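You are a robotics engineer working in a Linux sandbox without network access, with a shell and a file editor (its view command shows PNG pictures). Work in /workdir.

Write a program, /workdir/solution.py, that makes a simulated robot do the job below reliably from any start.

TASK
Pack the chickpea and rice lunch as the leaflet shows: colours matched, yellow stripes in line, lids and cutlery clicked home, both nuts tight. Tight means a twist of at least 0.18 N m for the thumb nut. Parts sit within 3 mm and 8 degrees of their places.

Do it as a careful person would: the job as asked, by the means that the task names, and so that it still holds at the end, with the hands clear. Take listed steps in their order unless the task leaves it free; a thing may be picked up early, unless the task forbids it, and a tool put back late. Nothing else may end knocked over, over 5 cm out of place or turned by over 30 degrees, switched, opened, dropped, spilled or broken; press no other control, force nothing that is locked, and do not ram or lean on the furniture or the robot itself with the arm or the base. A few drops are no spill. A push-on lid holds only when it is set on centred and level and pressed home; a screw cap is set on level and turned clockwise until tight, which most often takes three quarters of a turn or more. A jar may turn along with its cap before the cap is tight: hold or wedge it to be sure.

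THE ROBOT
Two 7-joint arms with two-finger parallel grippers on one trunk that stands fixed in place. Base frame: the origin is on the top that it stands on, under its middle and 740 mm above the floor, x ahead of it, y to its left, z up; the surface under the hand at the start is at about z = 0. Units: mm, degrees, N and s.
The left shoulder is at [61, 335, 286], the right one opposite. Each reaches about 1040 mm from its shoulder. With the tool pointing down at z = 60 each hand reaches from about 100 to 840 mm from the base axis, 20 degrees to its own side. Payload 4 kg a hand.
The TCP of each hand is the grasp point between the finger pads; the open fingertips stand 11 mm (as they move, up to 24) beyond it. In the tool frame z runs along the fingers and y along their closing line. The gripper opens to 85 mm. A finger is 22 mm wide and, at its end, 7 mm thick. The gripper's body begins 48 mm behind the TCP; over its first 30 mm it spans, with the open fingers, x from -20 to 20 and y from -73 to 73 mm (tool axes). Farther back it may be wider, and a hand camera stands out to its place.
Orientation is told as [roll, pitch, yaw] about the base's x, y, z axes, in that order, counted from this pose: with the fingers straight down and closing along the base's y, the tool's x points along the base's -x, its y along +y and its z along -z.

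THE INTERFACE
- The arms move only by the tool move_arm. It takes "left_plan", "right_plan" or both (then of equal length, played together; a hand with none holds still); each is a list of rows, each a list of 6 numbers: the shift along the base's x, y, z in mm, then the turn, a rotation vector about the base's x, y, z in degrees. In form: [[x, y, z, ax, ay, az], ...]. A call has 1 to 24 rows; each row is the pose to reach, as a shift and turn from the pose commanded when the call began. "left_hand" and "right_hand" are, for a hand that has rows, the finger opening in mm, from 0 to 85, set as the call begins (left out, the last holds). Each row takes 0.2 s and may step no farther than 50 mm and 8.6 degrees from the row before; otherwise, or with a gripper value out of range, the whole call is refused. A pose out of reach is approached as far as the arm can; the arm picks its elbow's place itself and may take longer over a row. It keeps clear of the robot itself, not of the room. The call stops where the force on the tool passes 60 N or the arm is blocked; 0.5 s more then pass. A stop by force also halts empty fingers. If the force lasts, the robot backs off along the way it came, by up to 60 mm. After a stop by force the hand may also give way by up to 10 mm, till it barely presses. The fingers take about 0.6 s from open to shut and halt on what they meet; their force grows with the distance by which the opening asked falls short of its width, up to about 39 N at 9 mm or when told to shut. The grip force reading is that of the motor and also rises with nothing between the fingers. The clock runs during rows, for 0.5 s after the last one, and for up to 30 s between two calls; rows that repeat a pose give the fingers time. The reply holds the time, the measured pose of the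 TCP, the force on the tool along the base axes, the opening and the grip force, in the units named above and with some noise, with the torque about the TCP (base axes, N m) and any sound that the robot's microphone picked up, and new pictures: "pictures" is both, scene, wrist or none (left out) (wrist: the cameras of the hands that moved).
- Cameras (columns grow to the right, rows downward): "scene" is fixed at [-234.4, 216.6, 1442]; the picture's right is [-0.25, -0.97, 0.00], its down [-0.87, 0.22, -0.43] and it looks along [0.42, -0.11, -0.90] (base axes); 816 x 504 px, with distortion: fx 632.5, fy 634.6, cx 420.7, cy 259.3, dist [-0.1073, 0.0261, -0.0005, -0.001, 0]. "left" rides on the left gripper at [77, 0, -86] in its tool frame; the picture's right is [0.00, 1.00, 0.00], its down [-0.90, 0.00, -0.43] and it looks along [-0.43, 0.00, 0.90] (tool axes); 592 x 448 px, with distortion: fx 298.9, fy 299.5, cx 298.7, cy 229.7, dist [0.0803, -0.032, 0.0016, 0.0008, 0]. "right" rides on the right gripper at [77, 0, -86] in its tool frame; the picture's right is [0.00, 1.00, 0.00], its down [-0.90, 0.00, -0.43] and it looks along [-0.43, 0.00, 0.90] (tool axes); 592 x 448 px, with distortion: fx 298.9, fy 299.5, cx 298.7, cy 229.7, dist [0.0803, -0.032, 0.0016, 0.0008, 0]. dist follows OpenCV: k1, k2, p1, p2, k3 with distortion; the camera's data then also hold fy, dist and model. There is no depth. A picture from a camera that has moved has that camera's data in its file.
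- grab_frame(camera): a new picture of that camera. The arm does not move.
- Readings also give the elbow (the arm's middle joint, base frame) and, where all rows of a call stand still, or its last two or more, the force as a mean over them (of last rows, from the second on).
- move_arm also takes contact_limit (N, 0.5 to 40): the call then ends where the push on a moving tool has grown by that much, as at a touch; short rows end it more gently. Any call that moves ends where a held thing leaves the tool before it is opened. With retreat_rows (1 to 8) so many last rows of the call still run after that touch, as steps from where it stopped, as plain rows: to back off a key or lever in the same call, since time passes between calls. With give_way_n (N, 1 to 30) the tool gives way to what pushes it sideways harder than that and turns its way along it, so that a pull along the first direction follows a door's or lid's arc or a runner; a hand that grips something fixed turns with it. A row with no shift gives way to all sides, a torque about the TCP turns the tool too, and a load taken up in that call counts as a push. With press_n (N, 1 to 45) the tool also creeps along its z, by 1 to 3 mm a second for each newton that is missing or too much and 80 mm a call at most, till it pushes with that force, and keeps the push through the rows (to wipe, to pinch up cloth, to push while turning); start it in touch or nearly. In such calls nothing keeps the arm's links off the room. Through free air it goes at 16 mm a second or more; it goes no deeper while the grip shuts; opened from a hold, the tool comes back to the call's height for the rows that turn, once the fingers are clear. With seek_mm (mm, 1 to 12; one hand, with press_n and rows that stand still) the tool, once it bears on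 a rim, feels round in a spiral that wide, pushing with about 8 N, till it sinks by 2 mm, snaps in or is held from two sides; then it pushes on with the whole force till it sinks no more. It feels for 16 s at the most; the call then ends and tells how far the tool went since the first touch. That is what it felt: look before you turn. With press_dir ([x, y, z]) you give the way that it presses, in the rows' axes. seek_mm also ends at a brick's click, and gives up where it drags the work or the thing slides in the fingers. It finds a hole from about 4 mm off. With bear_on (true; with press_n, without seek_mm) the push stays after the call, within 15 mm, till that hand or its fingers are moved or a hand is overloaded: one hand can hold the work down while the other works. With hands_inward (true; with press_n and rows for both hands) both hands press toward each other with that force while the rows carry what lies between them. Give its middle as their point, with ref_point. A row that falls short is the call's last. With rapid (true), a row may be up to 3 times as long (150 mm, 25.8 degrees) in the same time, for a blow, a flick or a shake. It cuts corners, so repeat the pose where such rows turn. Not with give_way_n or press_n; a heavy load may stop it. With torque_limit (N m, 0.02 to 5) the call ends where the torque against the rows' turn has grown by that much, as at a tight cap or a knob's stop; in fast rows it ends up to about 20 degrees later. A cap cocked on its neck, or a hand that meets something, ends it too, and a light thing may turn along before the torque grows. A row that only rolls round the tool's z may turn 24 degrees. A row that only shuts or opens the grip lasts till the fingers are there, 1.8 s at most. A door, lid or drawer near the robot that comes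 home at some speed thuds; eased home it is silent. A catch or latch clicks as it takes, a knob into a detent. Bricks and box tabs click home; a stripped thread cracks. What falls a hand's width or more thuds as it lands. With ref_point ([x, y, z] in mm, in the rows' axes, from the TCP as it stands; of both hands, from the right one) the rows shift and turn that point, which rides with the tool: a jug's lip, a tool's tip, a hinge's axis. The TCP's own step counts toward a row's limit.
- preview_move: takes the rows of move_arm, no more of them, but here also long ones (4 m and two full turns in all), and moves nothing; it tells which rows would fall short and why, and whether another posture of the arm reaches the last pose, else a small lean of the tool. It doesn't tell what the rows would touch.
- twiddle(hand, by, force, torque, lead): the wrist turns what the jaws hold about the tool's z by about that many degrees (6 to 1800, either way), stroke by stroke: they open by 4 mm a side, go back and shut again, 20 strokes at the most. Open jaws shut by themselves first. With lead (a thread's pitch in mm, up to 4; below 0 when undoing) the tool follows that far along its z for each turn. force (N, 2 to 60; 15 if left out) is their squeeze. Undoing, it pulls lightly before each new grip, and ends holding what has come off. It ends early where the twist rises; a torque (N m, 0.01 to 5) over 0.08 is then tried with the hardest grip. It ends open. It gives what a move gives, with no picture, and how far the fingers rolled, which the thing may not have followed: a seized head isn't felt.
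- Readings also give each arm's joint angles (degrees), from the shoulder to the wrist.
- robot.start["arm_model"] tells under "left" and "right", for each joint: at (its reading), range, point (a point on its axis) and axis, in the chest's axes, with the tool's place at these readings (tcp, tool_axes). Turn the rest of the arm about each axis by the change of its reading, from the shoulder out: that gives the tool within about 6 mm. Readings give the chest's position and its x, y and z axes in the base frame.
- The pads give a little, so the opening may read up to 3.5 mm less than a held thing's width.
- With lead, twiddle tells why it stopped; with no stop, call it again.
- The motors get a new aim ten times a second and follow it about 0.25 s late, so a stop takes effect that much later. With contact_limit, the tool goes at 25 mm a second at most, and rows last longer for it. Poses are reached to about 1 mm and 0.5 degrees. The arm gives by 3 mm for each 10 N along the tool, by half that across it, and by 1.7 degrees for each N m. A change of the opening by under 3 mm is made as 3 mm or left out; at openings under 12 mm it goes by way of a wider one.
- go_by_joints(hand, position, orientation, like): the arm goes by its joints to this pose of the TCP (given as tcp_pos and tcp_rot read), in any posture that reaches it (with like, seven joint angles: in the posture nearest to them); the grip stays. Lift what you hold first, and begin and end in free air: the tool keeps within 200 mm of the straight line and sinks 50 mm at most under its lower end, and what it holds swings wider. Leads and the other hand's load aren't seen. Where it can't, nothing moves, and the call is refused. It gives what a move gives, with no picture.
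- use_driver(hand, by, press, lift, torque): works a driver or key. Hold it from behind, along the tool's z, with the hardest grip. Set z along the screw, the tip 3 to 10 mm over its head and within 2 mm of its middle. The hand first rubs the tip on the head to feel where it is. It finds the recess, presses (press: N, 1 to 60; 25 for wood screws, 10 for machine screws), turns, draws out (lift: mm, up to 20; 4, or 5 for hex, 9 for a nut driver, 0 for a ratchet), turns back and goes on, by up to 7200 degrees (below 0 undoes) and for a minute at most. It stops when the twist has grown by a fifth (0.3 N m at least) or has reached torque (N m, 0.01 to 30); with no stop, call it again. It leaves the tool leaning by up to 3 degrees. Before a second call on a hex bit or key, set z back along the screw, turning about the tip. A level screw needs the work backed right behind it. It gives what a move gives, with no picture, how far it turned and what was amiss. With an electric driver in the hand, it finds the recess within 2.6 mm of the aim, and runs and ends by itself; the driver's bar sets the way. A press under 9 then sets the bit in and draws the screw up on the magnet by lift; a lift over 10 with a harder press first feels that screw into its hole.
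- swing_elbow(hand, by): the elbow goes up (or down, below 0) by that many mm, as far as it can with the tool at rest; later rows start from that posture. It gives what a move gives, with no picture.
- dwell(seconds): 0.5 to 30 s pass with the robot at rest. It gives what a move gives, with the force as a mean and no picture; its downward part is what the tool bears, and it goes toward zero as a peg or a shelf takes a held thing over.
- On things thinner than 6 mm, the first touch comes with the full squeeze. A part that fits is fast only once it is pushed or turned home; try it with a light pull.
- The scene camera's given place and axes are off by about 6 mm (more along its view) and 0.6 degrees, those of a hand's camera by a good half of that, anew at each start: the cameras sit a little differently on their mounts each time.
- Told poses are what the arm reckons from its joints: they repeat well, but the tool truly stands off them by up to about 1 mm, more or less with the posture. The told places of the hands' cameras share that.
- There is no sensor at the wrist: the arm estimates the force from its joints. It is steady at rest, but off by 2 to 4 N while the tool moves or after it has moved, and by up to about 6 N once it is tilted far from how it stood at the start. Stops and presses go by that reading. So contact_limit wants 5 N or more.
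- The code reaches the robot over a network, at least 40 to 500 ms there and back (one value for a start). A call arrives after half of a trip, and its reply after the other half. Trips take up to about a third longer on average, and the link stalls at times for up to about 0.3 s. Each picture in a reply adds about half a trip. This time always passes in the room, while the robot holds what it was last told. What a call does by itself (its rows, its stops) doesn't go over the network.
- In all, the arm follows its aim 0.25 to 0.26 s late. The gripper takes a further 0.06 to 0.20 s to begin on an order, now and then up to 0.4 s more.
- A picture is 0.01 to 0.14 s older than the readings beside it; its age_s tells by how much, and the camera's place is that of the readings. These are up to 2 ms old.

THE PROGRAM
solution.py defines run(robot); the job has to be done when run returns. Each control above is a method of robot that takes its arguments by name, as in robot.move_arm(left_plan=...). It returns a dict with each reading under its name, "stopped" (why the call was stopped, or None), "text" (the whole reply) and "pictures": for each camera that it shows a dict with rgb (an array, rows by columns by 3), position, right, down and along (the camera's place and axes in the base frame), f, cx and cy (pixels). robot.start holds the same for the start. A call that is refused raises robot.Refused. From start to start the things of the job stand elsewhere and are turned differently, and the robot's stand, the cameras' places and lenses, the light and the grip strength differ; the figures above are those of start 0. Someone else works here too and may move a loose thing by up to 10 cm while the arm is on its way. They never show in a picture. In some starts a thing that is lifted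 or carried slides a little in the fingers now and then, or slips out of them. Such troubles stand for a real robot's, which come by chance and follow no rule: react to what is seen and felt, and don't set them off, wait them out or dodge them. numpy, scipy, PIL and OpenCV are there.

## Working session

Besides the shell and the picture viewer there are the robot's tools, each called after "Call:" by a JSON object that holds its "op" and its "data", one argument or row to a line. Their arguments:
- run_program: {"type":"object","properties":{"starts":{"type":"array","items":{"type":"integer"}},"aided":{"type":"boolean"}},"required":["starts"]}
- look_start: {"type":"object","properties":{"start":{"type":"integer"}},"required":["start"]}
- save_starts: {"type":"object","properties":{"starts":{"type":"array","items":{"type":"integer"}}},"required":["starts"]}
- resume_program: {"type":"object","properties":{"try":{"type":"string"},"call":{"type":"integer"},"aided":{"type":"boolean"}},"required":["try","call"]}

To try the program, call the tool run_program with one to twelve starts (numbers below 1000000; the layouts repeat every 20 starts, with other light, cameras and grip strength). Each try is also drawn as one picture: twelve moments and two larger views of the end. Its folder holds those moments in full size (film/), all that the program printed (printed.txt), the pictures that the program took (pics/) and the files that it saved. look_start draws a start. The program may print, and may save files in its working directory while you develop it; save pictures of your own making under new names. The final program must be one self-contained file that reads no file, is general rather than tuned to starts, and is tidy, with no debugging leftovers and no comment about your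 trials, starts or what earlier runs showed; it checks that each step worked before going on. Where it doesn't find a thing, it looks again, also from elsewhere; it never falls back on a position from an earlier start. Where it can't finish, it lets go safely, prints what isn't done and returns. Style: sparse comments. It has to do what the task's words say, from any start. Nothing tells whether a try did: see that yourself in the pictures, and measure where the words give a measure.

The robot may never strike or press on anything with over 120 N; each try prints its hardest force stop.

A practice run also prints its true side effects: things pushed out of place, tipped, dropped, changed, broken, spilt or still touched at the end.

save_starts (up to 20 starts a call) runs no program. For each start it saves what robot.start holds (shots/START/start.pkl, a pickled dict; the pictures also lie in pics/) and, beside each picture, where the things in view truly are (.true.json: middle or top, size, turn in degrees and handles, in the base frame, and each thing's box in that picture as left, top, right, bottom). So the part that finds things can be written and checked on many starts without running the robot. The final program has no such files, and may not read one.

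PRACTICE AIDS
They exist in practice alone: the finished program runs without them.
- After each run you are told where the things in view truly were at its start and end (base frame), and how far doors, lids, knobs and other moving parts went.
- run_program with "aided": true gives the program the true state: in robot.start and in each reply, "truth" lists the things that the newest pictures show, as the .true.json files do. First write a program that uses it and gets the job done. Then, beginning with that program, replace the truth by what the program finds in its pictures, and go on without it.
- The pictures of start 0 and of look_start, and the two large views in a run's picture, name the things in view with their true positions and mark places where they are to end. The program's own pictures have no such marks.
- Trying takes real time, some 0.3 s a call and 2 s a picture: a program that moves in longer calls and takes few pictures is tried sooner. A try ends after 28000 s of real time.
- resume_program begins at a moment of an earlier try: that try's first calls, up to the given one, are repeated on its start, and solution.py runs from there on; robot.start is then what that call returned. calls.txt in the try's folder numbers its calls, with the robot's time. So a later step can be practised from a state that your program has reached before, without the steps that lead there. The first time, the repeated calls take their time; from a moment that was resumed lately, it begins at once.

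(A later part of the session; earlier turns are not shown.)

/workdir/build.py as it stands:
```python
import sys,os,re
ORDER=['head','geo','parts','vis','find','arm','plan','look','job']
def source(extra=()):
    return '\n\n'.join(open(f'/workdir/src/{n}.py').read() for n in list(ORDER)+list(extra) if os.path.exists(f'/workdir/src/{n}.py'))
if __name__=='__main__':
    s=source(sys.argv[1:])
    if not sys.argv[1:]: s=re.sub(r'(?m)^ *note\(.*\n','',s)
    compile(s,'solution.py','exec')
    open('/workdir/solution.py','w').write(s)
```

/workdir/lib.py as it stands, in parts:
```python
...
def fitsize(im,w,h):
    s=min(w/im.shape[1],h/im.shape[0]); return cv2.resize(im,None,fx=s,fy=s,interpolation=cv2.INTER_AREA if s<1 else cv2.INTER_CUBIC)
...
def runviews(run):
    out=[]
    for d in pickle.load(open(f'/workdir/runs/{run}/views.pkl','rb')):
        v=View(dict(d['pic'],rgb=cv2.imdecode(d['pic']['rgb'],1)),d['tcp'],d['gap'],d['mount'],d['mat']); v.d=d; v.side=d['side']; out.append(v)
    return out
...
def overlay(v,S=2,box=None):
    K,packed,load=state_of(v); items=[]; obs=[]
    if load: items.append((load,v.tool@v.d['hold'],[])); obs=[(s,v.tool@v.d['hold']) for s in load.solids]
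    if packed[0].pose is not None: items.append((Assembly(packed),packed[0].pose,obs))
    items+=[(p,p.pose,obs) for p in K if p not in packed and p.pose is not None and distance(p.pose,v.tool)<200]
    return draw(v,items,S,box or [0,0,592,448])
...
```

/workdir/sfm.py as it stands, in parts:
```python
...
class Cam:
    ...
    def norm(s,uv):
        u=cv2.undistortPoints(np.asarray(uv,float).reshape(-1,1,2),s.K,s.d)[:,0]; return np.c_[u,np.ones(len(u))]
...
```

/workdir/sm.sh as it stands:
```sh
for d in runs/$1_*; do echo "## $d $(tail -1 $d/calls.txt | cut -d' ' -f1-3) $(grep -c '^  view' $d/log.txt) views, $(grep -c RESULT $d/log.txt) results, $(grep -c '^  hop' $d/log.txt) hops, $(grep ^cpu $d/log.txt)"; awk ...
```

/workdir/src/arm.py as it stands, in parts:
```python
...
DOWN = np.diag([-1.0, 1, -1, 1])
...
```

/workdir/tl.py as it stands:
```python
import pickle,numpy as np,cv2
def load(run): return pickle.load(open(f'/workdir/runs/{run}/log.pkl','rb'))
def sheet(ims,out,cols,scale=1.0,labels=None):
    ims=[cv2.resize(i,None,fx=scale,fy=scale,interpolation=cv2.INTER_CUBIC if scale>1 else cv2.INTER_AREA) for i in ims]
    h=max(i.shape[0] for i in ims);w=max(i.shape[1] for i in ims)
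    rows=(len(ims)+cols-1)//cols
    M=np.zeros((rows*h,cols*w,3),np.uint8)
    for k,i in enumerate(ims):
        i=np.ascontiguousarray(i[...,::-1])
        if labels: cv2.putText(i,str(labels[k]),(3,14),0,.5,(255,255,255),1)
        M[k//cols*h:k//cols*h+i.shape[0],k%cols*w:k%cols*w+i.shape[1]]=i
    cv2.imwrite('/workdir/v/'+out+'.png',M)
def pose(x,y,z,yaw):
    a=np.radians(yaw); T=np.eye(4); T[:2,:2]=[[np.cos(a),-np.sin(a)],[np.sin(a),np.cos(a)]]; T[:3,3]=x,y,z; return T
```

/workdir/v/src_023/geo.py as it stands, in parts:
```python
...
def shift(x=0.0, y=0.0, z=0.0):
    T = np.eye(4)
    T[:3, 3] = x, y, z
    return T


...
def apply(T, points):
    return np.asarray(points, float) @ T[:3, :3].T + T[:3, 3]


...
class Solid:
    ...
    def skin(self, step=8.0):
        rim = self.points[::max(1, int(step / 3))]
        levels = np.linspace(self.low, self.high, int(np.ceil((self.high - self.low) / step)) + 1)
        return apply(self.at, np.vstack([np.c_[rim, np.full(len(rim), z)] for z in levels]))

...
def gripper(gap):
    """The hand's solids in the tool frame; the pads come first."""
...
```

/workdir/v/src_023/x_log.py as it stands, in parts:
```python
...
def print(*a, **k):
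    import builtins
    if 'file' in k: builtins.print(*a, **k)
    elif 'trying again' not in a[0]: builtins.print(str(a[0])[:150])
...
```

Call:
{"op": "run_program", "data": {
  "starts": [85,73,74,71,70,75,67,66]
}}

```text
start 85: the program ran to its end; ended at 1446 s after 694 calls; force stops 0; side effects: none; picture: runs/025_start85/film.png
truly, at the start (base frame, mm): deep lunch tier middle [473.0, 160.0, 70.0], turned -90.0 degrees; rice tub middle [238.0, 605.0, 28.0], turned 106.0 degrees; chickpea tub middle [267.0, 495.0, 29.0], turned 57.0 degrees; shallow lunch tier middle [500.0, 428.0, 28.0], turned -178.0 degrees; cilantro pot middle [404.0, -17.0, 21.0], turned 102.0 degrees; lemon pot middle [262.0, 159.0, 21.0], turned -7.0 degrees; yogurt pot middle [178.0, -240.0, 19.0], turned 178.0 degrees; chili pot middle [177.0, 221.0, 19.0], turned -137.0 degrees; lunch box cover middle [451.0, -195.0, 24.0], turned -81.0 degrees; rice tub lid middle [305.0, 285.0, 12.0], turned -92.0 degrees; chickpea tub lid middle [305.0, 373.0, 12.0], turned -92.0 degrees; green pot cap middle [308.0, -58.0, 12.0], turned 168.0 degrees; yellow pot cap middle [331.0, -287.0, 10.0], turned -8.0 degrees; blue pot cap middle [225.0, -87.0, 12.0], turned 31.0 degrees; orange pot cap middle [243.0, -302.0, 6.0], turned -166.0 degrees; lunch spoon middle [186.0, 21.0, 11.0], turned -38.0 degrees
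truly, at the end (base frame, mm): deep lunch tier middle [474.0, 161.0, 70.0], turned -90.0 degrees; shallow lunch tier middle [474.0, 160.0, 90.0], turned -90.0 degrees; lunch box cover middle [473.0, 160.0, 130.0], turned -90.0 degrees; lunch spoon middle [437.0, 161.0, 123.0], turned -91.0 degrees; lunch fork middle [509.0, 160.0, 123.0], turned -90.0 degrees; thumb nut middle [474.0, 267.0, 127.0], turned -80.0 degrees; thumb nut middle [473.0, 55.0, 127.0], turned 83.0 degrees; brown carton left wall middle [115.0, -807.0, 9.0], turned to 2.0 degrees (shut 90.0, open 0.0); brown carton left bottom flap middle [25.0, -807.0, 9.0], turned to 0.0 degrees (shut 90.0, open 0.0); brown carton middle [115.0, -843.0, 2.0], turned -90.0 degrees; address label middle [220.0, -592.0, 75.0], turned -90.0 degrees; brown carton front bottom flap middle [21.0, -843.0, 2.0], turned to 0.0 degrees (shut 90.0, open 0.0); brown carton left top flap middle [205.0, -807.0, 9.0], turned to 0.0 degrees (shut 90.0, open 0.0); chickpea carton middle [48.0, -643.0, 21.0], turned 0.0 degrees; brown carton front top flap middle [209.0, -843.0, 2.0], turned to 0.0 degrees (shut 90.0, open 0.0); label feeder middle [246.0, -593.0, 38.0], turned -90.0 degrees
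truly, parts that move: brown carton left wall turns from 90 (shut) to 0 (open) degrees: 2 at the start, 2 to 2 on the way, 2 at the end; brown carton left bottom flap turns from 90 (shut) to 0 (open) degrees: 0 at the start, 0 to 0 on the way, 0 at the end; brown carton front bottom flap turns from 90 (shut) to 0 (open) degrees: 0 at the start, 0 to 0 on the way, 0 at the end; brown carton left top flap turns from 90 (shut) to 0 (open) degrees: 0 at the start, 0 to 0 on the way, 0 at the end; brown carton front top flap turns from 90 (shut) to 0 (open) degrees: 0 at the start, 0 to 0 on the way, 0 at the end
The lunch is packed.

start 73: the program ran to its end; ended at 1496 s after 761 calls; force stops 0; side effects: none; picture: runs/025_start73/film.png
truly, at the start (base frame, mm): deep lunch tier middle [473.0, 160.0, 70.0], turned -90.0 degrees; rice tub middle [328.0, 602.0, 29.0], turned 53.0 degrees; chickpea tub middle [305.0, 460.0, 29.0], turned -88.0 degrees; shallow lunch tier middle [547.0, 458.0, 28.0], turned 7.0 degrees; cilantro pot middle [281.0, 34.0, 21.0], turned 36.0 degrees; lemon pot middle [343.0, -148.0, 21.0], turned -58.0 degrees; yogurt pot middle [173.0, -190.0, 18.0], turned -143.0 degrees; chili pot middle [375.0, -69.0, 21.0], turned -136.0 degrees; lunch box cover middle [475.0, -140.0, 24.0], turned -90.0 degrees; rice tub lid middle [179.0, 227.0, 11.0], turned -87.0 degrees; chickpea tub lid middle [305.0, 373.0, 12.0], turned -92.0 degrees; green pot cap middle [192.0, -64.0, 12.0], turned 47.0 degrees; yellow pot cap middle [463.0, -304.0, 6.0], turned -7.0 degrees; blue pot cap middle [313.0, -297.0, 9.0], turned -103.0 degrees; orange pot cap middle [231.0, -267.0, 12.0], turned -21.0 degrees; lunch spoon middle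 [182.0, 58.0, 9.0], turned -93.0 degrees
truly, at the end (base frame, mm): deep lunch tier middle [474.0, 162.0, 70.0], turned -90.0 degrees; shallow lunch tier middle [474.0, 162.0, 90.0], turned -90.0 degrees; lunch box cover middle [474.0, 161.0, 130.0], turned -90.0 degrees; lunch spoon middle [438.0, 162.0, 123.0], turned -90.0 degrees; lunch fork middle [510.0, 162.0, 123.0], turned -90.0 degrees; thumb nut middle [475.0, 268.0, 127.0], turned -157.0 degrees; thumb nut middle [473.0, 56.0, 127.0], turned -99.0 degrees; brown carton left wall middle [115.0, -807.0, 9.0], turned to 2.0 degrees (shut 90.0, open 0.0); brown carton left bottom flap middle [25.0, -807.0, 9.0], turned to 0.0 degrees (shut 90.0, open 0.0); address label middle [220.0, -592.0, 75.0], turned -90.0 degrees; brown carton front bottom flap middle [21.0, -843.0, 2.0], turned to 0.0 degrees (shut 90.0, open 0.0); brown carton left top flap middle [205.0, -807.0, 9.0], turned to 0.0 degrees (shut 90.0, open 0.0); chickpea carton middle [48.0, -643.0, 21.0], turned 0.0 degrees; brown carton front top flap middle [209.0, -843.0, 2.0], turned to 0.0 degrees (shut 90.0, open 0.0); label feeder middle [246.0, -593.0, 38.0], turned -90.0 degrees; brown carton back wall middle [115.0, -1012.0, 12.0], turned to 178.0 degrees (shut 90.0, open 0.0)
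truly, parts that move: brown carton left wall turns from 90 (shut) to 0 (open) degrees: 2 at the start, 2 to 2 on the way, 2 at the end; brown carton left bottom flap turns from 90 (shut) to 0 (open) degrees: 0 at the start, 0 to 0 on the way, 0 at the end; brown carton front bottom flap turns from 90 (shut) to 0 (open) degrees: 0 at the start, 0 to 0 on the way, 0 at the end; brown carton left top flap turns from 90 (shut) to 0 (open) degrees: 0 at the start, 0 to 0 on the way, 0 at the end; brown carton front top flap turns from 90 (shut) to 0 (open) degrees: 0 at the start, 0 to 0 on the way, 0 at the end; brown carton back wall turns from 90 (shut) to 0 (open) degrees: 178 at the start, 178 to 178 on the way, 178 at the end
The lunch is packed.

start 74: the program ran to its end; ended at 1397 s after 726 calls; force stops 0; side effects: none; picture: runs/025_start74/film.png
truly, at the start (base frame, mm): deep lunch tier middle [473.0, 160.0, 70.0], turned -90.0 degrees; chickpea tub middle [305.0, 460.0, 29.0], turned -88.0 degrees; shallow lunch tier middle [495.0, 427.0, 28.0], turned -55.0 degrees; cilantro pot middle [184.0, -125.0, 20.0], turned 49.0 degrees; lemon pot middle [207.0, 104.0, 21.0], turned -1.0 degrees; yogurt pot middle [255.0, -204.0, 21.0], turned 137.0 degrees; chili pot middle [474.0, -71.0, 21.0], turned 41.0 degrees; lunch box cover middle [446.0, -247.0, 24.0], turned 75.0 degrees; rice tub lid middle [187.0, 249.0, 11.0], turned -13.0 degrees; chickpea tub lid middle [305.0, 373.0, 12.0], turned -92.0 degrees; green pot cap middle [187.0, -262.0, 10.0], turned -81.0 degrees; yellow pot cap middle [194.0, -7.0, 12.0], turned -160.0 degrees; blue pot cap middle [381.0, -18.0, 12.0], turned -120.0 degrees; orange pot cap middle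 [301.0, -293.0, 9.0], turned 133.0 degrees; lunch spoon middle [255.0, 246.0, 12.0], turned -91.0 degrees; lunch fork middle [315.0, 141.0, 12.0], turned -90.0 degrees
truly, at the end (base frame, mm): deep lunch tier middle [474.0, 162.0, 70.0], turned -91.0 degrees; shallow lunch tier middle [475.0, 162.0, 90.0], turned -91.0 degrees; lunch box cover middle [474.0, 161.0, 130.0], turned -91.0 degrees; lunch spoon middle [438.0, 163.0, 123.0], turned -91.0 degrees; lunch fork middle [510.0, 162.0, 123.0], turned -90.0 degrees; thumb nut middle [475.0, 268.0, 127.0], turned -109.0 degrees; thumb nut middle [473.0, 56.0, 127.0], turned -68.0 degrees; leaflet middle [-150.0, 876.0, 363.0], turned -179.0 degrees; address label middle [220.0, -592.0, 75.0], turned -90.0 degrees; label feeder middle [246.0, -593.0, 38.0], turned -90.0 degrees; leaflet middle [469.0, -928.0, 133.0], turned -90.0 degrees
The lunch is packed.

start 71: the program ran to its end; ended at 1794 s after 802 calls; force stops 0; side effects: none; picture: runs/025_start71/film.png
truly, at the start (base frame, mm): deep lunch tier middle [423.0, 110.0, 70.0], turned -90.0 degrees; rice tub middle [201.0, 534.0, 29.0], turned -22.0 degrees; shallow lunch tier middle [444.0, 365.0, 28.0], turned 98.0 degrees; cilantro pot middle [235.0, -309.0, 21.0], turned 8.0 degrees; lemon pot middle [247.0, -206.0, 21.0], turned 122.0 degrees; yogurt pot middle [313.0, -246.0, 21.0], turned -30.0 degrees; chili pot middle [129.0, 46.0, 19.0], turned 96.0 degrees; lunch box cover middle [425.0, -190.0, 24.0], turned -90.0 degrees; rice tub lid middle [294.0, 229.0, 12.0], turned 75.0 degrees; chickpea tub lid middle [255.0, 323.0, 12.0], turned -92.0 degrees; green pot cap middle [143.0, -302.0, 12.0],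 turned 1.0 degrees; yellow pot cap middle [177.0, -216.0, 12.0], turned 111.0 degrees; blue pot cap middle [275.0, 137.0, 12.0], turned 110.0 degrees; orange pot cap middle [137.0, -132.0, 11.0], turned -14.0 degrees; lunch spoon middle [133.0, 196.0, 10.0], turned -102.0 degrees; lunch fork middle [143.0, -35.0, 12.0], turned 147.0 degrees
truly, at the end (base frame, mm): deep lunch tier middle [423.0, 110.0, 70.0], turned -91.0 degrees; shallow lunch tier middle [423.0, 110.0, 90.0], turned -91.0 degrees; lunch box cover middle [422.0, 110.0, 130.0], turned -91.0 degrees; lunch spoon middle [386.0, 111.0, 123.0], turned -91.0 degrees; lunch fork middle [458.0, 110.0, 123.0], turned -91.0 degrees; thumb nut middle [421.0, 4.0, 127.0], turned -131.0 degrees; thumb nut middle [425.0, 216.0, 127.0], turned -177.0 degrees; address label middle [170.0, -642.0, 75.0], turned -90.0 degrees; brown carton left wall middle [65.0, -857.0, 9.0], turned to 2.0 degrees (shut 90.0, open 0.0); brown carton left top flap middle [155.0, -857.0, 9.0], turned to 0.0 degrees (shut 90.0, open 0.0); chickpea carton middle [-2.0, -692.0, 21.0], turned 0.0 degrees; label feeder middle [196.0, -643.0, 38.0], turned -90.0 degrees; brown carton left bottom flap middle [-25.0, -857.0, 9.0], turned to 0.0 degrees (shut 90.0, open 0.0); brown carton front top flap middle [159.0, -893.0, 2.0], turned to 0.0 degrees (shut 90.0, open 0.0); brown carton front bottom flap middle [-29.0, -893.0, 2.0], turned to 0.0 degrees (shut 90.0, open 0.0); rice box middle [-2.0, -593.0, 20.0], turned 3.0 degrees
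truly, parts that move: brown carton left wall turns from 90 (shut) to 0 (open) degrees: 2 at the start, 2 to 2 on the way, 2 at the end; brown carton left top flap turns from 90 (shut) to 0 (open) degrees: 0 at the start, 0 to 0 on the way, 0 at the end; brown carton left bottom flap turns from 90 (shut) to 0 (open) degrees: 0 at the start, 0 to 0 on the way, 0 at the end; brown carton front top flap turns from 90 (shut) to 0 (open) degrees: 0 at the start, 0 to 0 on the way, 0 at the end; brown carton front bottom flap turns from 90 (shut) to 0 (open) degrees: 0 at the start, 0 to 0 on the way, 0 at the end
The lunch is packed.

start 70: the program ran to its end; ended at 1791 s after 749 calls; force stops 0; side effects: none; picture: runs/025_start70/film.png
truly, at the start (base frame, mm): deep lunch tier middle [472.0, 160.0, 70.0], turned 89.0 degrees; rice tub middle [253.0, 676.0, 27.0], turned 117.0 degrees; chickpea tub middle [200.0, 470.0, 29.0], turned -113.0 degrees; shallow lunch tier middle [544.0, 392.0, 28.0], turned 19.0 degrees; cilantro pot middle [177.0, 79.0, 19.0], turned 30.0 degrees; lemon pot middle [336.0, 40.0, 21.0], turned -74.0 degrees; yogurt pot middle [342.0, -235.0, 20.0], turned -136.0 degrees; chili pot middle [262.0, -254.0, 15.0], turned -107.0 degrees; lunch box cover middle [475.0, -90.0, 24.0], turned -90.0 degrees; rice tub lid middle [305.0, 335.0, 12.0], turned -92.0 degrees; chickpea tub lid middle [350.0, 433.0, 12.0], turned -179.0 degrees; green pot cap middle [344.0, -104.0, 12.0], turned -83.0 degrees; yellow pot cap middle [187.0, -191.0, 11.0], turned 132.0 degrees; blue pot cap middle [382.0, -22.0, 12.0], turned 180.0 degrees; orange pot cap middle [225.0, -100.0, 12.0], turned -179.0 degrees; lunch spoon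 middle [221.0, 196.0, 12.0], turned 35.0 degrees
truly, at the end (base frame, mm): deep lunch tier middle [473.0, 162.0, 70.0], turned 88.0 degrees; shallow lunch tier middle [473.0, 162.0, 90.0], turned 88.0 degrees; lunch box cover middle [473.0, 162.0, 130.0], turned 88.0 degrees; lunch spoon middle [509.0, 160.0, 123.0], turned 88.0 degrees; lunch fork middle [437.0, 162.0, 123.0], turned 88.0 degrees; thumb nut middle [477.0, 268.0, 127.0], turned -147.0 degrees; thumb nut middle [469.0, 56.0, 127.0], turned 130.0 degrees; leaflet middle [-150.0, 923.0, 363.0], turned 180.0 degrees; brown carton left wall middle [115.0, -757.0, 9.0], turned to 2.0 degrees (shut 90.0, open 0.0); brown carton left bottom flap middle [25.0, -757.0, 9.0], turned to 0.0 degrees (shut 90.0, open 0.0); brown carton middle [115.0, -793.0, 2.0], turned -90.0 degrees; brown carton front bottom flap middle [21.0, -793.0, 2.0], turned to 0.0 degrees (shut 90.0, open 0.0); brown carton left top flap middle [205.0, -757.0, 9.0], turned to 0.0 degrees (shut 90.0, open 0.0); brown carton front top flap middle [209.0, -793.0, 2.0], turned to 0.0 degrees (shut 90.0, open 0.0); brown carton back wall middle [115.0, -962.0, 12.0], turned to 178.0 degrees (shut 90.0, open 0.0); chickpea carton middle [48.0, -592.0, 21.0], turned 0.0 degrees
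truly, parts that move: brown carton left wall turns from 90 (shut) to 0 (open) degrees: 2 at the start, 2 to 2 on the way, 2 at the end; brown carton left bottom flap turns from 90 (shut) to 0 (open) degrees: 0 at the start, 0 to 0 on the way, 0 at the end; brown carton front bottom flap turns from 90 (shut) to 0 (open) degrees: 0 at the start, 0 to 0 on the way, 0 at the end; brown carton left top flap turns from 90 (shut) to 0 (open) degrees: 0 at the start, 0 to 0 on the way, 0 at the end; brown carton front top flap turns from 90 (shut) to 0 (open) degrees: 0 at the start, 0 to 0 on the way, 0 at the end; brown carton back wall turns from 90 (shut) to 0 (open) degrees: 178 at the start, 178 to 178 on the way, 178 at the end
The lunch is packed.

start 75: the program ran to its end; ended at 1412 s after 718 calls; force stops 0; side effects: none; picture: runs/025_start75/film.png
truly, at the start (base frame, mm): deep lunch tier middle [473.0, 60.0, 70.0], turned -90.0 degrees; rice tub middle [355.0, 444.0, 29.0], turned -164.0 degrees; chickpea tub middle [186.0, 138.0, 29.0], turned -170.0 degrees; shallow lunch tier middle [475.0, 360.0, 28.0], turned -90.0 degrees; cilantro pot middle [373.0, -270.0, 21.0], turned 8.0 degrees; lemon pot middle [292.0, -390.0, 19.0], turned -171.0 degrees; yogurt pot middle [368.0, -370.0, 21.0], turned -150.0 degrees; chili pot middle [194.0, -394.0, 18.0], turned 97.0 degrees; lunch box cover middle [475.0, -240.0, 24.0], turned -90.0 degrees; rice tub lid middle [338.0, 176.0, 12.0], turned -70.0 degrees; chickpea tub lid middle [305.0, 273.0, 12.0], turned -92.0 degrees; green pot cap middle [193.0, -76.0, 12.0], turned -87.0 degrees; yellow pot cap middle [175.0, -260.0, 9.0], turned 5.0 degrees; blue pot cap middle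 [268.0, -160.0, 12.0], turned -125.0 degrees; orange pot cap middle [186.0, -183.0, 11.0], turned 109.0 degrees; lunch spoon middle [319.0, 20.0, 12.0], turned 173.0 degrees
truly, at the end (base frame, mm): deep lunch tier middle [475.0, 60.0, 70.0], turned -91.0 degrees; shallow lunch tier middle [475.0, 60.0, 90.0], turned -91.0 degrees; lunch box cover middle [475.0, 60.0, 130.0], turned -91.0 degrees; lunch spoon middle [439.0, 61.0, 123.0], turned -91.0 degrees; lunch fork middle [511.0, 60.0, 123.0], turned -91.0 degrees; thumb nut middle [473.0, -46.0, 127.0], turned 30.0 degrees; thumb nut middle [476.0, 166.0, 127.0], turned -36.0 degrees; address label middle [220.0, -692.0, 75.0], turned -90.0 degrees; chickpea carton middle [48.0, -742.0, 21.0], turned 0.0 degrees; label feeder middle [246.0, -693.0, 38.0], turned -90.0 degrees; brown carton left wall middle [115.0, -907.0, 9.0], turned to 2.0 degrees (shut 90.0, open 0.0); rice box middle [48.0, -643.0, 20.0], turned 3.0 degrees; brown carton left bottom flap middle [25.0, -907.0, 9.0], turned to 0.0 degrees (shut 90.0, open 0.0); brown carton left top flap middle [205.0, -907.0, 9.0], turned to 0.0 degrees (shut 90.0, open 0.0); brown carton front bottom flap middle [21.0, -943.0, 2.0], turned to 0.0 degrees (shut 90.0, open 0.0); brown carton front top flap middle [209.0, -943.0, 2.0], turned to 0.0 degrees (shut 90.0, open 0.0)
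truly, parts that move: brown carton left wall turns from 90 (shut) to 0 (open) degrees: 2 at the start, 2 to 2 on the way, 2 at the end; brown carton left bottom flap turns from 90 (shut) to 0 (open) degrees: 0 at the start, 0 to 0 on the way, 0 at the end; brown carton left top flap turns from 90 (shut) to 0 (open) degrees: 0 at the start, 0 to 0 on the way, 0 at the end; brown carton front bottom flap turns from 90 (shut) to 0 (open) degrees: 0 at the start, 0 to 0 on the way, 0 at the end; brown carton front top flap turns from 90 (shut) to 0 (open) degrees: 0 at the start, 0 to 0 on the way, 0 at the end
The lunch is packed.

start 67: the program ran to its end; ended at 1337 s after 697 calls; force stops 0; side effects: none; picture: runs/025_start67/film.png
truly, at the start (base frame, mm): deep lunch tier middle [473.0, 160.0, 70.0], turned -90.0 degrees; chickpea tub middle [311.0, 430.0, 29.0], turned 175.0 degrees; shallow lunch tier middle [533.0, 461.0, 28.0], turned -67.0 degrees; cilantro pot middle [335.0, -120.0, 21.0], turned -15.0 degrees; lemon pot middle [403.0, -302.0, 15.0], turned 153.0 degrees; yogurt pot middle [335.0, -266.0, 21.0], turned 3.0 degrees; chili pot middle [201.0, 74.0, 21.0], turned 148.0 degrees; lunch box cover middle [475.0, -140.0, 24.0], turned -90.0 degrees; rice tub lid middle [345.0, 316.0, 12.0], turned -102.0 degrees; chickpea tub lid middle [179.0, 392.0, 11.0], turned 100.0 degrees; green pot cap middle [311.0, -21.0, 12.0], turned -149.0 degrees; yellow pot cap middle [197.0, -250.0, 12.0], turned -104.0 degrees; blue pot cap middle [174.0, -59.0, 9.0], turned 52.0 degrees; orange pot cap middle [278.0, -184.0, 12.0], turned 75.0 degrees; lunch spoon middle [255.0, 141.0, 12.0], turned -90.0 degrees; lunch fork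 middle [344.0, 137.0, 12.0], turned 76.0 degrees
truly, at the end (base frame, mm): deep lunch tier middle [473.0, 161.0, 70.0], turned -90.0 degrees; shallow lunch tier middle [473.0, 161.0, 90.0], turned -90.0 degrees; lunch box cover middle [472.0, 161.0, 130.0], turned -90.0 degrees; lunch spoon middle [436.0, 162.0, 123.0], turned -91.0 degrees; lunch fork middle [508.0, 161.0, 123.0], turned -90.0 degrees; thumb nut middle [473.0, 267.0, 127.0], turned 49.0 degrees; thumb nut middle [472.0, 55.0, 127.0], turned -145.0 degrees; leaflet middle [-157.0, 877.0, 363.0], turned -179.0 degrees; brown carton left wall middle [115.0, -807.0, 9.0], turned to 2.0 degrees (shut 90.0, open 0.0); brown carton left bottom flap middle [25.0, -807.0, 9.0], turned to 0.0 degrees (shut 90.0, open 0.0); address label middle [220.0, -592.0, 75.0], turned -90.0 degrees; brown carton front bottom flap middle [21.0, -843.0, 2.0], turned to 0.0 degrees (shut 90.0, open 0.0); brown carton left top flap middle [205.0, -807.0, 9.0], turned to 0.0 degrees (shut 90.0, open 0.0); chickpea carton middle [48.0, -643.0, 21.0], turned 0.0 degrees; brown carton front top flap middle [209.0, -843.0, 2.0], turned to 0.0 degrees (shut 90.0, open 0.0); label feeder middle [246.0, -593.0, 38.0], turned -90.0 degrees
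truly, parts that move: brown carton left wall turns from 90 (shut) to 0 (open) degrees: 2 at the start, 2 to 2 on the way, 2 at the end; brown carton left bottom flap turns from 90 (shut) to 0 (open) degrees: 0 at the start, 0 to 0 on the way, 0 at the end; brown carton front bottom flap turns from 90 (shut) to 0 (open) degrees: 0 at the start, 0 to 0 on the way, 0 at the end; brown carton left top flap turns from 90 (shut) to 0 (open) degrees: 0 at the start, 0 to 0 on the way, 0 at the end; brown carton front top flap turns from 90 (shut) to 0 (open) degrees: 0 at the start, 0 to 0 on the way, 0 at the end
The lunch is packed.

start 66: the program ran to its end; ended at 1292 s after 699 calls; force stops 0; side effects: none; picture: runs/025_start66/film.png
truly, at the start (base frame, mm): deep lunch tier middle [415.0, 217.0, 70.0], turned -90.0 degrees; rice tub middle [227.0, 659.0, 29.0], turned 19.0 degrees; chickpea tub middle [249.0, 518.0, 29.0], turned -88.0 degrees; shallow lunch tier middle [463.0, 485.0, 28.0], turned 19.0 degrees; cilantro pot middle [152.0, -253.0, 15.0], turned -8.0 degrees; lemon pot middle [147.0, 2.0, 21.0], turned 77.0 degrees; yogurt pot middle [288.0, -73.0, 21.0], turned -11.0 degrees; chili pot middle [280.0, -15.0, 21.0], turned -90.0 degrees; lunch box cover middle [414.0, -83.0, 24.0], turned -90.0 degrees; rice tub lid middle [248.0, 343.0, 12.0], turned -92.0 degrees; chickpea tub lid middle [248.0, 431.0, 12.0], turned -92.0 degrees; green pot cap middle [216.0, -13.0, 12.0], turned -125.0 degrees; yellow pot cap middle [137.0, -158.0, 12.0], turned 69.0 degrees; blue pot cap middle [141.0, 212.0, 12.0], turned 166.0 degrees; orange pot cap middle [256.0, 92.0, 12.0], turned 22.0 degrees; lunch spoon middle [196.0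, 199.0, 12.0], turned -90.0 degrees
truly, at the end (base frame, mm): deep lunch tier middle [416.0, 218.0, 70.0], turned -91.0 degrees; shallow lunch tier middle [417.0, 218.0, 90.0], turned -91.0 degrees; lunch box cover middle [416.0, 218.0, 130.0], turned -91.0 degrees; lunch spoon middle [380.0, 219.0, 123.0], turned -91.0 degrees; lunch fork middle [452.0, 218.0, 123.0], turned -91.0 degrees; thumb nut middle [414.0, 112.0, 127.0], turned 172.0 degrees; thumb nut middle [418.0, 324.0, 127.0], turned -105.0 degrees; leaflet middle [-200.0, 923.0, 363.0], turned 180.0 degrees; brown carton left wall middle [65.0, -757.0, 9.0], turned to 2.0 degrees (shut 90.0, open 0.0); brown carton left top flap middle [155.0, -757.0, 9.0], turned to 0.0 degrees (shut 90.0, open 0.0); brown carton middle [65.0, -793.0, 2.0], turned -90.0 degrees; brown carton front top flap middle [159.0, -793.0, 2.0], turned to 0.0 degrees (shut 90.0, open 0.0); brown carton left bottom flap middle [-25.0, -757.0, 9.0], turned to 0.0 degrees (shut 90.0, open 0.0); brown carton front bottom flap middle [-29.0, -793.0, 2.0], turned to 0.0 degrees (shut 90.0, open 0.0); address label middle [170.0, -542.0, 75.0], turned -90.0 degrees; brown carton back wall middle [65.0, -962.0, 12.0], turned to 178.0 degrees (shut 90.0, open 0.0)
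truly, parts that move: brown carton left wall turns from 90 (shut) to 0 (open) degrees: 2 at the start, 2 to 2 on the way, 2 at the end; brown carton left top flap turns from 90 (shut) to 0 (open) degrees: 0 at the start, 0 to 0 on the way, 0 at the end; brown carton front top flap turns from 90 (shut) to 0 (open) degrees: 0 at the start, 0 to 0 on the way, 0 at the end; brown carton left bottom flap turns from 90 (shut) to 0 (open) degrees: 0 at the start, 0 to 0 on the way, 0 at the end; brown carton front bottom flap turns from 90 (shut) to 0 (open) degrees: 0 at the start, 0 to 0 on the way, 0 at the end; brown carton back wall turns from 90 (shut) to 0 (open) degrees: 178 at the start, 178 to 178 on the way, 178 at the end
The lunch is packed.
```

```bash
cd /workdir; cp solution.py v/sol_025.py; cp -r src v/src_025; bash sm.sh 025 16
```

```text
## runs/025_start66 699 1291.7 s 160 views, 16 results, 22 hops, cpu 82.84
   [white tub] TROUBLE the white tub is not between the fingers
   [white tub] located white tub [203.2 714.4 -1.1 y16.0 t0.8]
   [green pot] TROUBLE the left arm cannot get there
## runs/025_start67 697 1336.6 s 159 views, 16 results, 18 hops, cpu 79.74
   [nut 10.00] put down nut [404.5 -24.1 36.3 y-74.9 t10.0]
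## runs/025_start70 749 1790.7 s 164 views, 16 results, 18 hops, cpu 96.95
   [nut 10.02] put down nut [329.9 25.0 33.6 y-120.0 t0.0]
   [nut 12.26] put down nut [327.8 29.1 37.2 y-60.0 t20.1]
## runs/025_start71 802 1794.0 s 182 views, 16 results, 22 hops, cpu 104.65
   [red tub] put down red tub [283.2 25.2 55.4 y179.6 t12.8]
   [white lid] TROUBLE the white lid is not between the fingers
   [white lid] located white lid [221.3 218.3 5.4 y74.6 t2.4]
   [green cap] put down green cap [257.8 115.9 32.9 y103.9 t34.0]
   [nut 2.28] TROUBLE the fingers met something at the nut
   [nut 2.28] located nut [393.4 -43.3 4.2 y0.0 t2.7]
   [nut 1.57] TROUBLE the fingers met something at the nut
   [nut 1.57] located nut [393.3 -43.3 3.9 y0.6 t2.2]
   [spoon 13.75] put down spoon [244.8 166.8 34.6 y-58.4 t20.1]
## runs/025_start73 761 1495.5 s 174 views, 16 results, 26 hops, cpu 97.08
   [red tub] put down red tub [353.2 500.0 55.4 y180.0 t3.2]
   [blue pot] TROUBLE the blue pot is not between the fingers
   [blue pot] located blue pot [98.3 -232.2 -3.1 y-1.4 t1.3]
   [green cap] put down green cap [553.3 347.6 30.2 y-120.0 t1.6]
   [spoon 12.92] put down spoon [329.5 148.5 35.8 y-90.4 t0.2]
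## runs/025_start74 726 1396.5 s 169 views, 16 results, 18 hops, cpu 86.50
   [orange cap] put down orange cap [555.5 347.2 31.7 y89.8 t10.9]
   [nut 14.77] TROUBLE the right arm cannot get there
   [nut 15.42] TROUBLE the nut is not between the fingers
   [nut 15.42] located nut [183.3 344.0 0.1 y-1.0 t12.0]
   [nut 13.59] put down nut [426.7 368.3 37.0 y-119.9 t30.2]
## runs/025_start75 718 1412.4 s 163 views, 16 results, 18 hops, cpu 91.30
   [orange pot] TROUBLE the orange pot is not where it was
   [orange pot] located orange pot [245.9 -466.4 0.9 y0.4 t0.2]
   [nut 0.28] put down nut [330.1 124.7 32.8 y120.0 t0.1]
## runs/025_start85 694 1445.7 s 159 views, 16 results, 18 hops, cpu 88.99
   [nut 15.26] TROUBLE the right arm cannot get there
   [nut 15.70] put down nut [394.1 -19.0 34.3 y150.0 t40.1]
```

View /workdir/runs/025_start85/film.png

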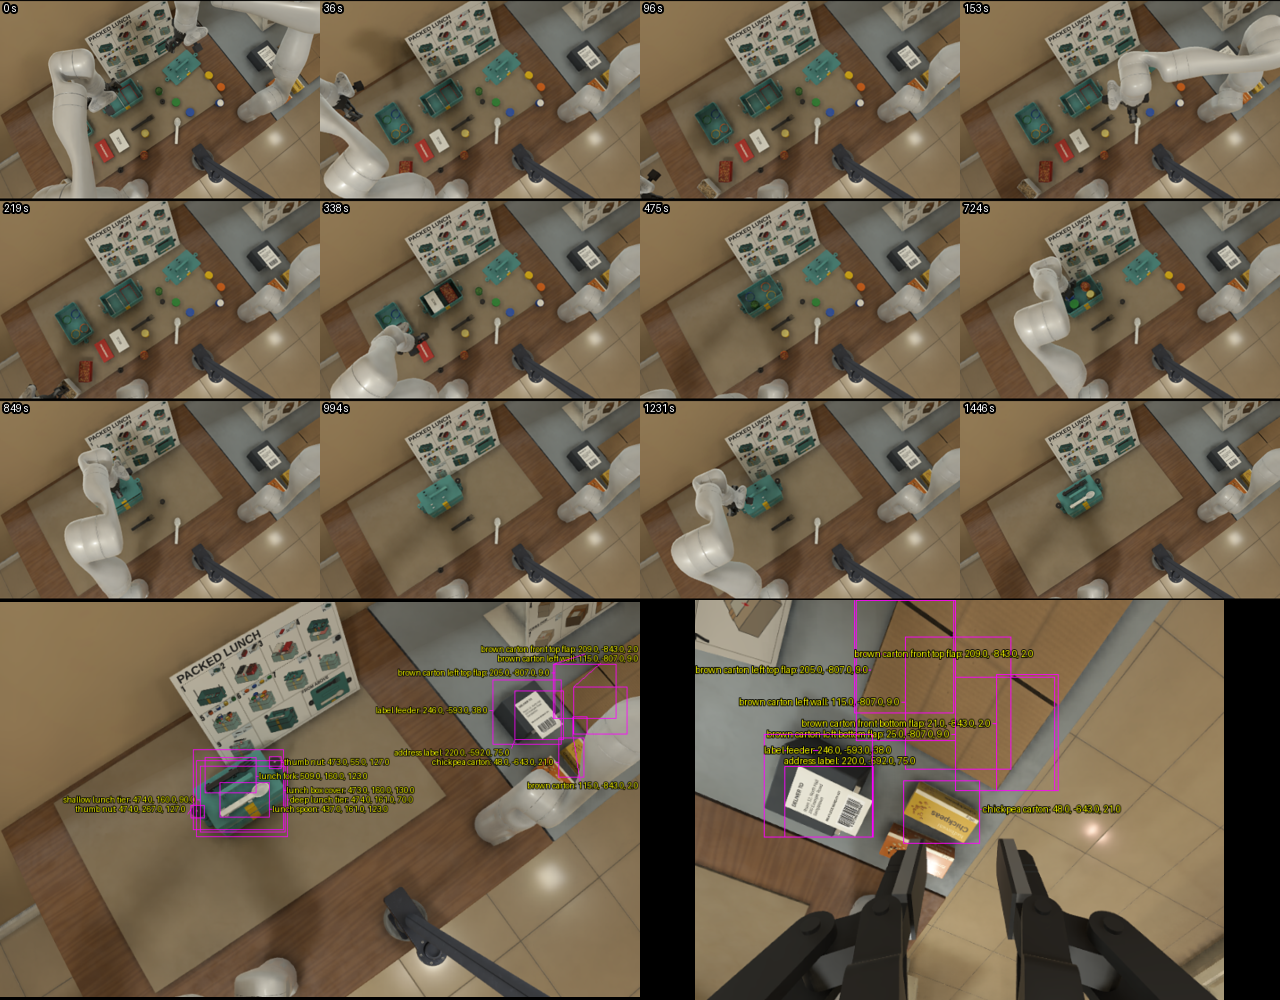

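```bash
cd /workdir; grep -n -B7 -A8 "fingers met" runs/025_start71/log.txt | cut -c1-210 | head -50; grep -n -B6 -A3 "not between" runs/025_start74/log.txt | cut -c1-200
```

```text
399-    turned 355.00 [0.4, -4.8, -0.2] [0.1, 0.18, -0.06] [422.0 2.7 148.7 y32.6 t0.4] [6.7, 51.0, -66.0, 90.7, 48.6, 70.7, 65.8]
400-    turned 145.00 [-1.4, -2.6, -0.4] [0.19, 0.23, -0.14] [421.3 2.7 148.5 y32.4 t0.2] [6.1, 52.9, -69.2, 90.5, 51.3, 73.0, 64.0]
401-    turned -0.00 [-1.7, -2.9, -0.8] [0.13, -0.18, -0.12] [421.1 2.1 149.1 y97.3 t0.4] [13.6, 42.4, -48.6, 91.1, 34.9, 62.2, 11.4]
402-===== nut 2.28 left [0.0 0.0 27.0 y45.0 t0.0] 0.00 True
403-  view 147 call 587 left [426.5 -11.7 178.6 y45.5 t0.4] (0.15 -0.05 -0.08) [24, 36, -32, 86, 21, 63, 75]
404-  view 148 call 589 left [385.3 -50.1 188.8 y45.2 t0.9] (0.06 0.20 0.15) [30, 35, -32, 86, 21, 64, 68]
405-measure nut [392.8 -43.7 6.5 y0.4 t1.9] 0.93 [392.5 -43.5 6.0 y1.5 t0.0] 0.91 True
406:TROUBLE the fingers met something at the nut
407-  view 149 call 597 left [391.8 -43.7 269.9 y61.4 t0.1] (-0.35 -0.12 -0.05) [31, 31, -30, 76, 15, 77, 58]
408-  view 150 call 600 left [392.5 -43.4 269.4 y-159.1 t0.2] (0.00 0.03 -0.30) [50, 28, 2, 77, -1, 75, -68]
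409-located nut [393.4 -43.3 4.2 y0.0 t2.7]
410-===== nut 1.57 left [0.0 0.0 28.2 y45.0 t0.0] 0.00 True
411-  view 151 call 603 left [424.0 -11.1 179.2 y45.1 t2.7] (0.08 0.10 -0.24) [22, 36, -36, 88, 25, 62, 71]
412-  view 152 call 605 left [384.6 -51.1 188.4 y45.1 t2.8] (0.04 -0.36 0.12) [29, 36, -36, 87, 25, 63, 64]
413-measure nut [392.7 -43.6 5.9 y0.1 t1.8] 0.94 [392.2 -43.5 6.0 y0.5 t0.0] 0.93 True
414:TROUBLE the fingers met something at the nut
415-  view 153 call 613 left [392.7 -43.3 270.5 y61.2 t0.2] (0.24 0.11 0.25) [28, 32, -34, 76, 18, 77, 57]
416-  view 154 call 616 left [392.3 -43.7 270.1 y-158.7 t0.1] (0.04 -0.09 0.05) [47, 28, -2, 77, 1, 75, -70]
417-located nut [393.3 -43.3 3.9 y0.6 t2.2]
418-===== nut 3.09 left [0.0 0.0 28.3 y90.0 t0.0] 0.00 True
419-  view 155 call 618 left [391.6 1.3 190.1 y90.6 t2.3] (-0.12 -0.30 0.14) [27, 30, -28, 94, 17, 59, 29]
420-  view 156 call 620 left [392.3 -53.3 92.1 y90.6 t2.3] (0.09 0.06 -0.10) [35, 42, -24, 93, 23, 49, 21]
421-measure nut [392.7 -43.9 6.4 y3.0 t1.5] 0.84 [392.5 -43.5 6.0 y1.2 t0.0] 0.84 True
422-  view 157 call 626 left [392.5 -43.2 33.0 y106.3 t0.2] (0.03 0.28 0.02) [37, 47, -18, 94, 20, 42, 9]
377-===== nut 15.42 right [7.6 -7.6 30.4 y135.0 t40.0] 12.00 False
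378-  view 137 call 527 right [136.0 301.2 162.7 y138.0 t29.1] (0.50 -0.36 -0.05) [97, 42, 38, 89, -63, 51, -70]
379-  view 138 call 529 right [190.8 331.1 87.9 y137.6 t29.4] (0.24 -0.16 -0.07) [88, 52, 34, 82, -70, 50, -62]
380-measure nut [186.9 343.5 3.7 y1.8 t30.8] 0.74 [182.2 343.9 -0.0 y0.4 t0.0] 0.33 False
381-  view 139 call 535 right [186.2 338.4 34.1 y137.1 t26.1] (0.39 -0.30 -0.24) [86, 61, 34, 72, -67, 58, -71]
382-before [-2.3 1.8 -0.0 y0.0 t0.0] 0.20 False 0.55
383:TROUBLE the nut is not between the fingers
384-  view 140 call 537 right [172.4 265.4 342.4 y-170.6 t0.2] (-0.01 -0.04 0.20) [90, 47, 41, 32, -30, 106, -59]
385-  view 141 call 541 right [173.2 265.7 341.6 y-30.7 t0.3] (0.39 0.11 -0.20) [80, 45, 2, 32, -2, 102, 71]
386-located nut [183.3 344.0 0.1 y-1.0 t12.0]
```

```bash
cd /workdir; sed -n '593,596p;609,612p' runs/025_start71/replies.txt | sed 's/right_tcp.*//' | cut -c1-420; grep -A12 "^59[345] " runs/025_start71/replies.txt | grep -i "^59\|left_tcp_pos\|left_force\|stopped" | cut -c1-260;  python3 - <<'EOF'
from lib import *
ims=[]
for run,ids in (('025_start71',(147,148,157)),('025_start74',(138,139))):
    V=runviews(run)
    for i in ids: ims.append(overlay(V[i],1))
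sheet(ims,'a',3)
EOF
```

```text
right_finger_gap: 85.1
right_grip_force: 0.0
right_joint angles: [-61.4, 22.5, 40.5, 69.1, -14.5, 93.2, 38.8]
right_elbow: [133.1, -478.0, 673.0]
left_joint angles: [-22.9, 25.6, -50.6, 78.9, 19.5, 84.8, 33.2]
left_elbow: [219.8, 406.3, 667.0]


593 preview_move {} => every row is in reach
594 move_arm {} => t: 1294.3
left_tcp_pos: [392.3, -43.6, 57.6]
left_force: [0.3, -0.2, 0.0]
595 move_arm {'contact_limit': 8, 'pictures': 'wrist'} => t: 1296.1
left_tcp_pos: [393.1, -44.0, 52.6]
left_force: [0.5, -0.1, 0.0]
```

View /workdir/v/a.png

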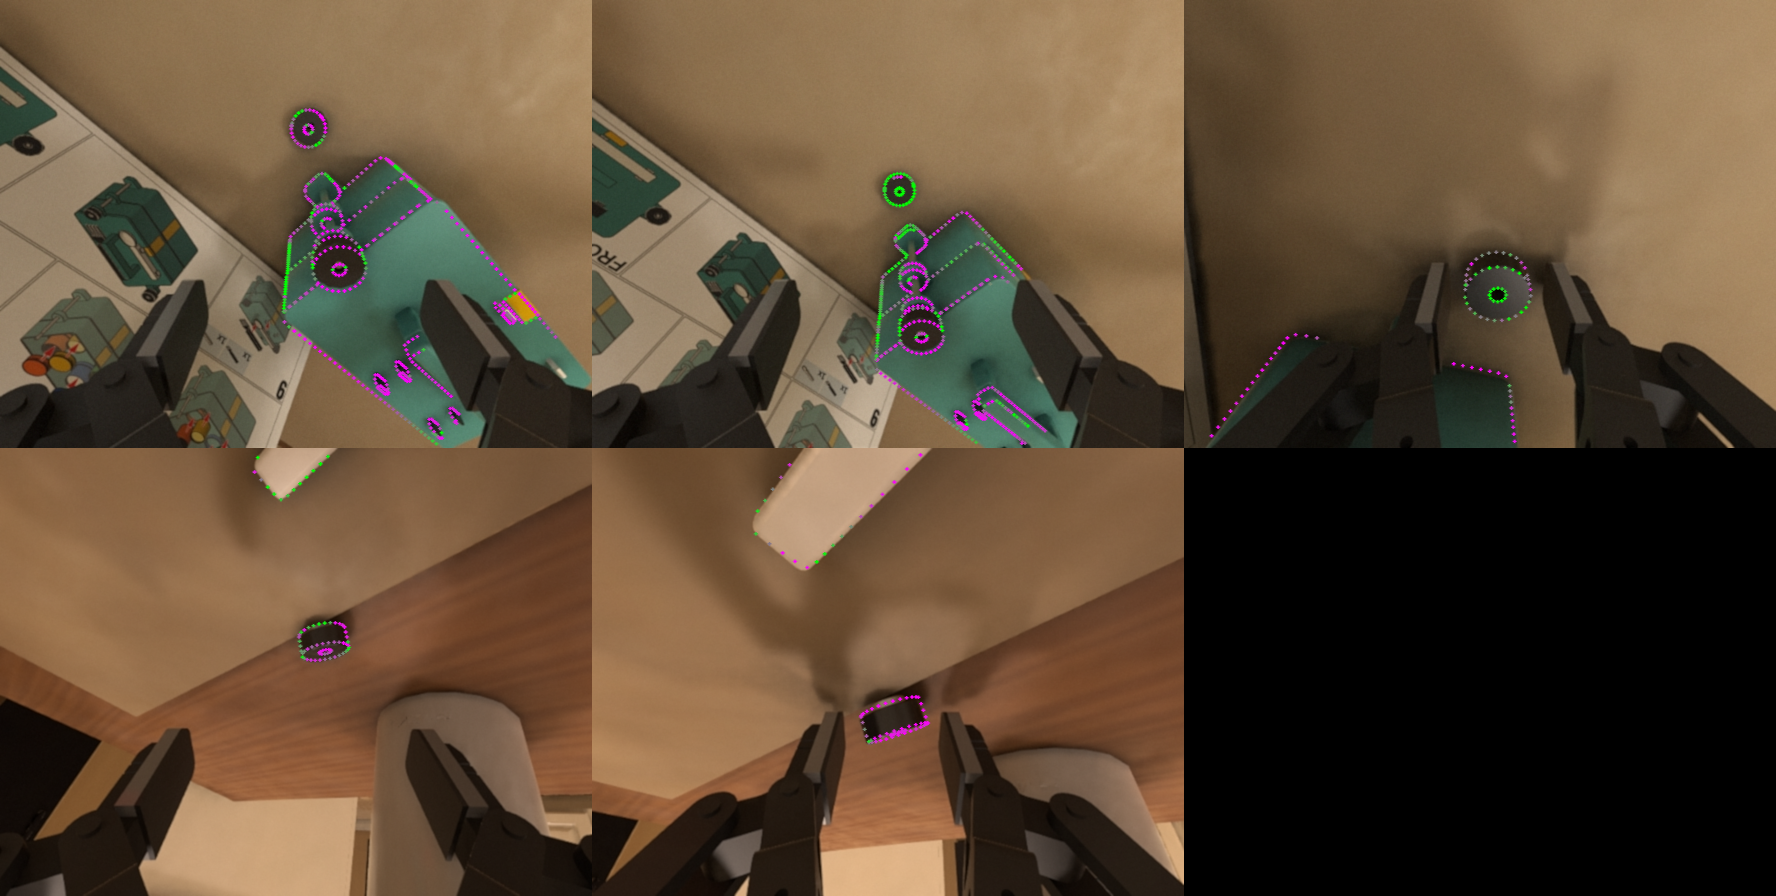

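```bash
cd /workdir; cat hs2.py | head -40; python3 - <<'EOF'
from lib import *
ims=[]
c=[]
for st in range(20):
    S=pickle.load(open(f'shots/{st}/start.pkl','rb')); p=S['pictures']['scene']
    for side in ('left','right'):
        d=np.array(p['position'])-S[f'{side}_tcp_pos']-(0,0,100); c.append((abs(d[1])/np.linalg.norm(d)*p['f']/np.linalg.norm(d),st,side,d.round()))
for x in sorted(c,key=lambda x:-x[0])[:6]:
    print(x); _,st,side,_=x
    S=pickle.load(open(f'shots/{st}/start.pkl','rb')); p=S['pictures']['scene']
    T=shift(*S[f'{side}_tcp_pos']); T[:3,:3]=Rotation.from_euler('xyz',S[f'{side}_tcp_rot'],degrees=True).as_matrix()@DOWN[:3,:3]
    A=np.stack([p['right'],p['down'],p['along']]); K=np.array([[p['f'],0,p['cx']],[0,p.get('fy',p['f']),p['cy']],[0,0,1]])
    def pr(P): return cv2.projectPoints((np.asarray(P,float)-p['position'])@A.T,np.zeros(3),np.zeros(3),K,np.array(p.get('dist',np.zeros(5)),float))[0][:,0]
    Sx=4; im=cv2.resize(np.array(p['rgb']),None,fx=Sx,fy=Sx,interpolation=cv2.INTER_CUBIC); U=[]
    for s in gripper(85)[-4:]:
        u=(pr(apply(T,s.skin(3)))+.5)*Sx; cv2.polylines(im,[cv2.convexHull(np.round(u).astype(np.int32))],True,(0,255,255),1); 
    u=(pr(apply(T,[[0,0,-90]]))[0]*Sx).astype(int); r=int(170*x[0]*Sx/0.8)
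    im=cv2.copyMakeBorder(im,r,r,r,r,0)[u[1]:u[1]+2*r,u[0]:u[0]+2*r]
    if im.size: ims.append(fitsize(im,560,560))
sheet(ims,'a',3)
EOF
```

```text
import re,glob,sys
rows=[]
for d in sorted(glob.glob('runs/02[12]_*/log.txt')):
    cur=None; holds=[]; hops=0
    for l in open(d):
        if l.startswith('====='): cur=l.split()[1:3]; holds=[]; hops=0; held=None
        elif l.startswith('held'): held=l.strip()
        elif l.startswith('hold'): holds.append([float(x) for x in re.findall(r'-?\d+\.\d+',l)])
        elif l.startswith('  hop'): hops+=1
        elif l.startswith(('RESULT','put down','TROUBLE')) and holds:
            h=holds[-1]
            if h[-1]-max(h[0],h[4])>0.11 or hops>1:
                print(d[9:16],' '.join(cur),'| still %.2f firm %.2f free %.2f'%(h[0],h[4],h[-1]),h[5:8],'ang',h[8],'| first',holds[0][5:9],'hops',hops,l.strip()[:60])
            holds=[]
(np.float64(0.630357767131403), 18, 'right', array([-346., -652.,   96.]))
(np.float64(0.4489352365056502), 18, 'left', array([ -387., -1043.,    86.]))
(np.float64(0.38619174459099553), 17, 'left', array([-674., -568.,  391.]))
(np.float64(0.3700336311372688), 9, 'right', array([ -684., -1222.,   356.]))
(np.float64(0.3324827957481922), 9, 'left', array([ -690., -1523.,   320.]))
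(np.float64(0.2686917913889299), 15, 'right', array([-522.,  417.,  731.]))
```

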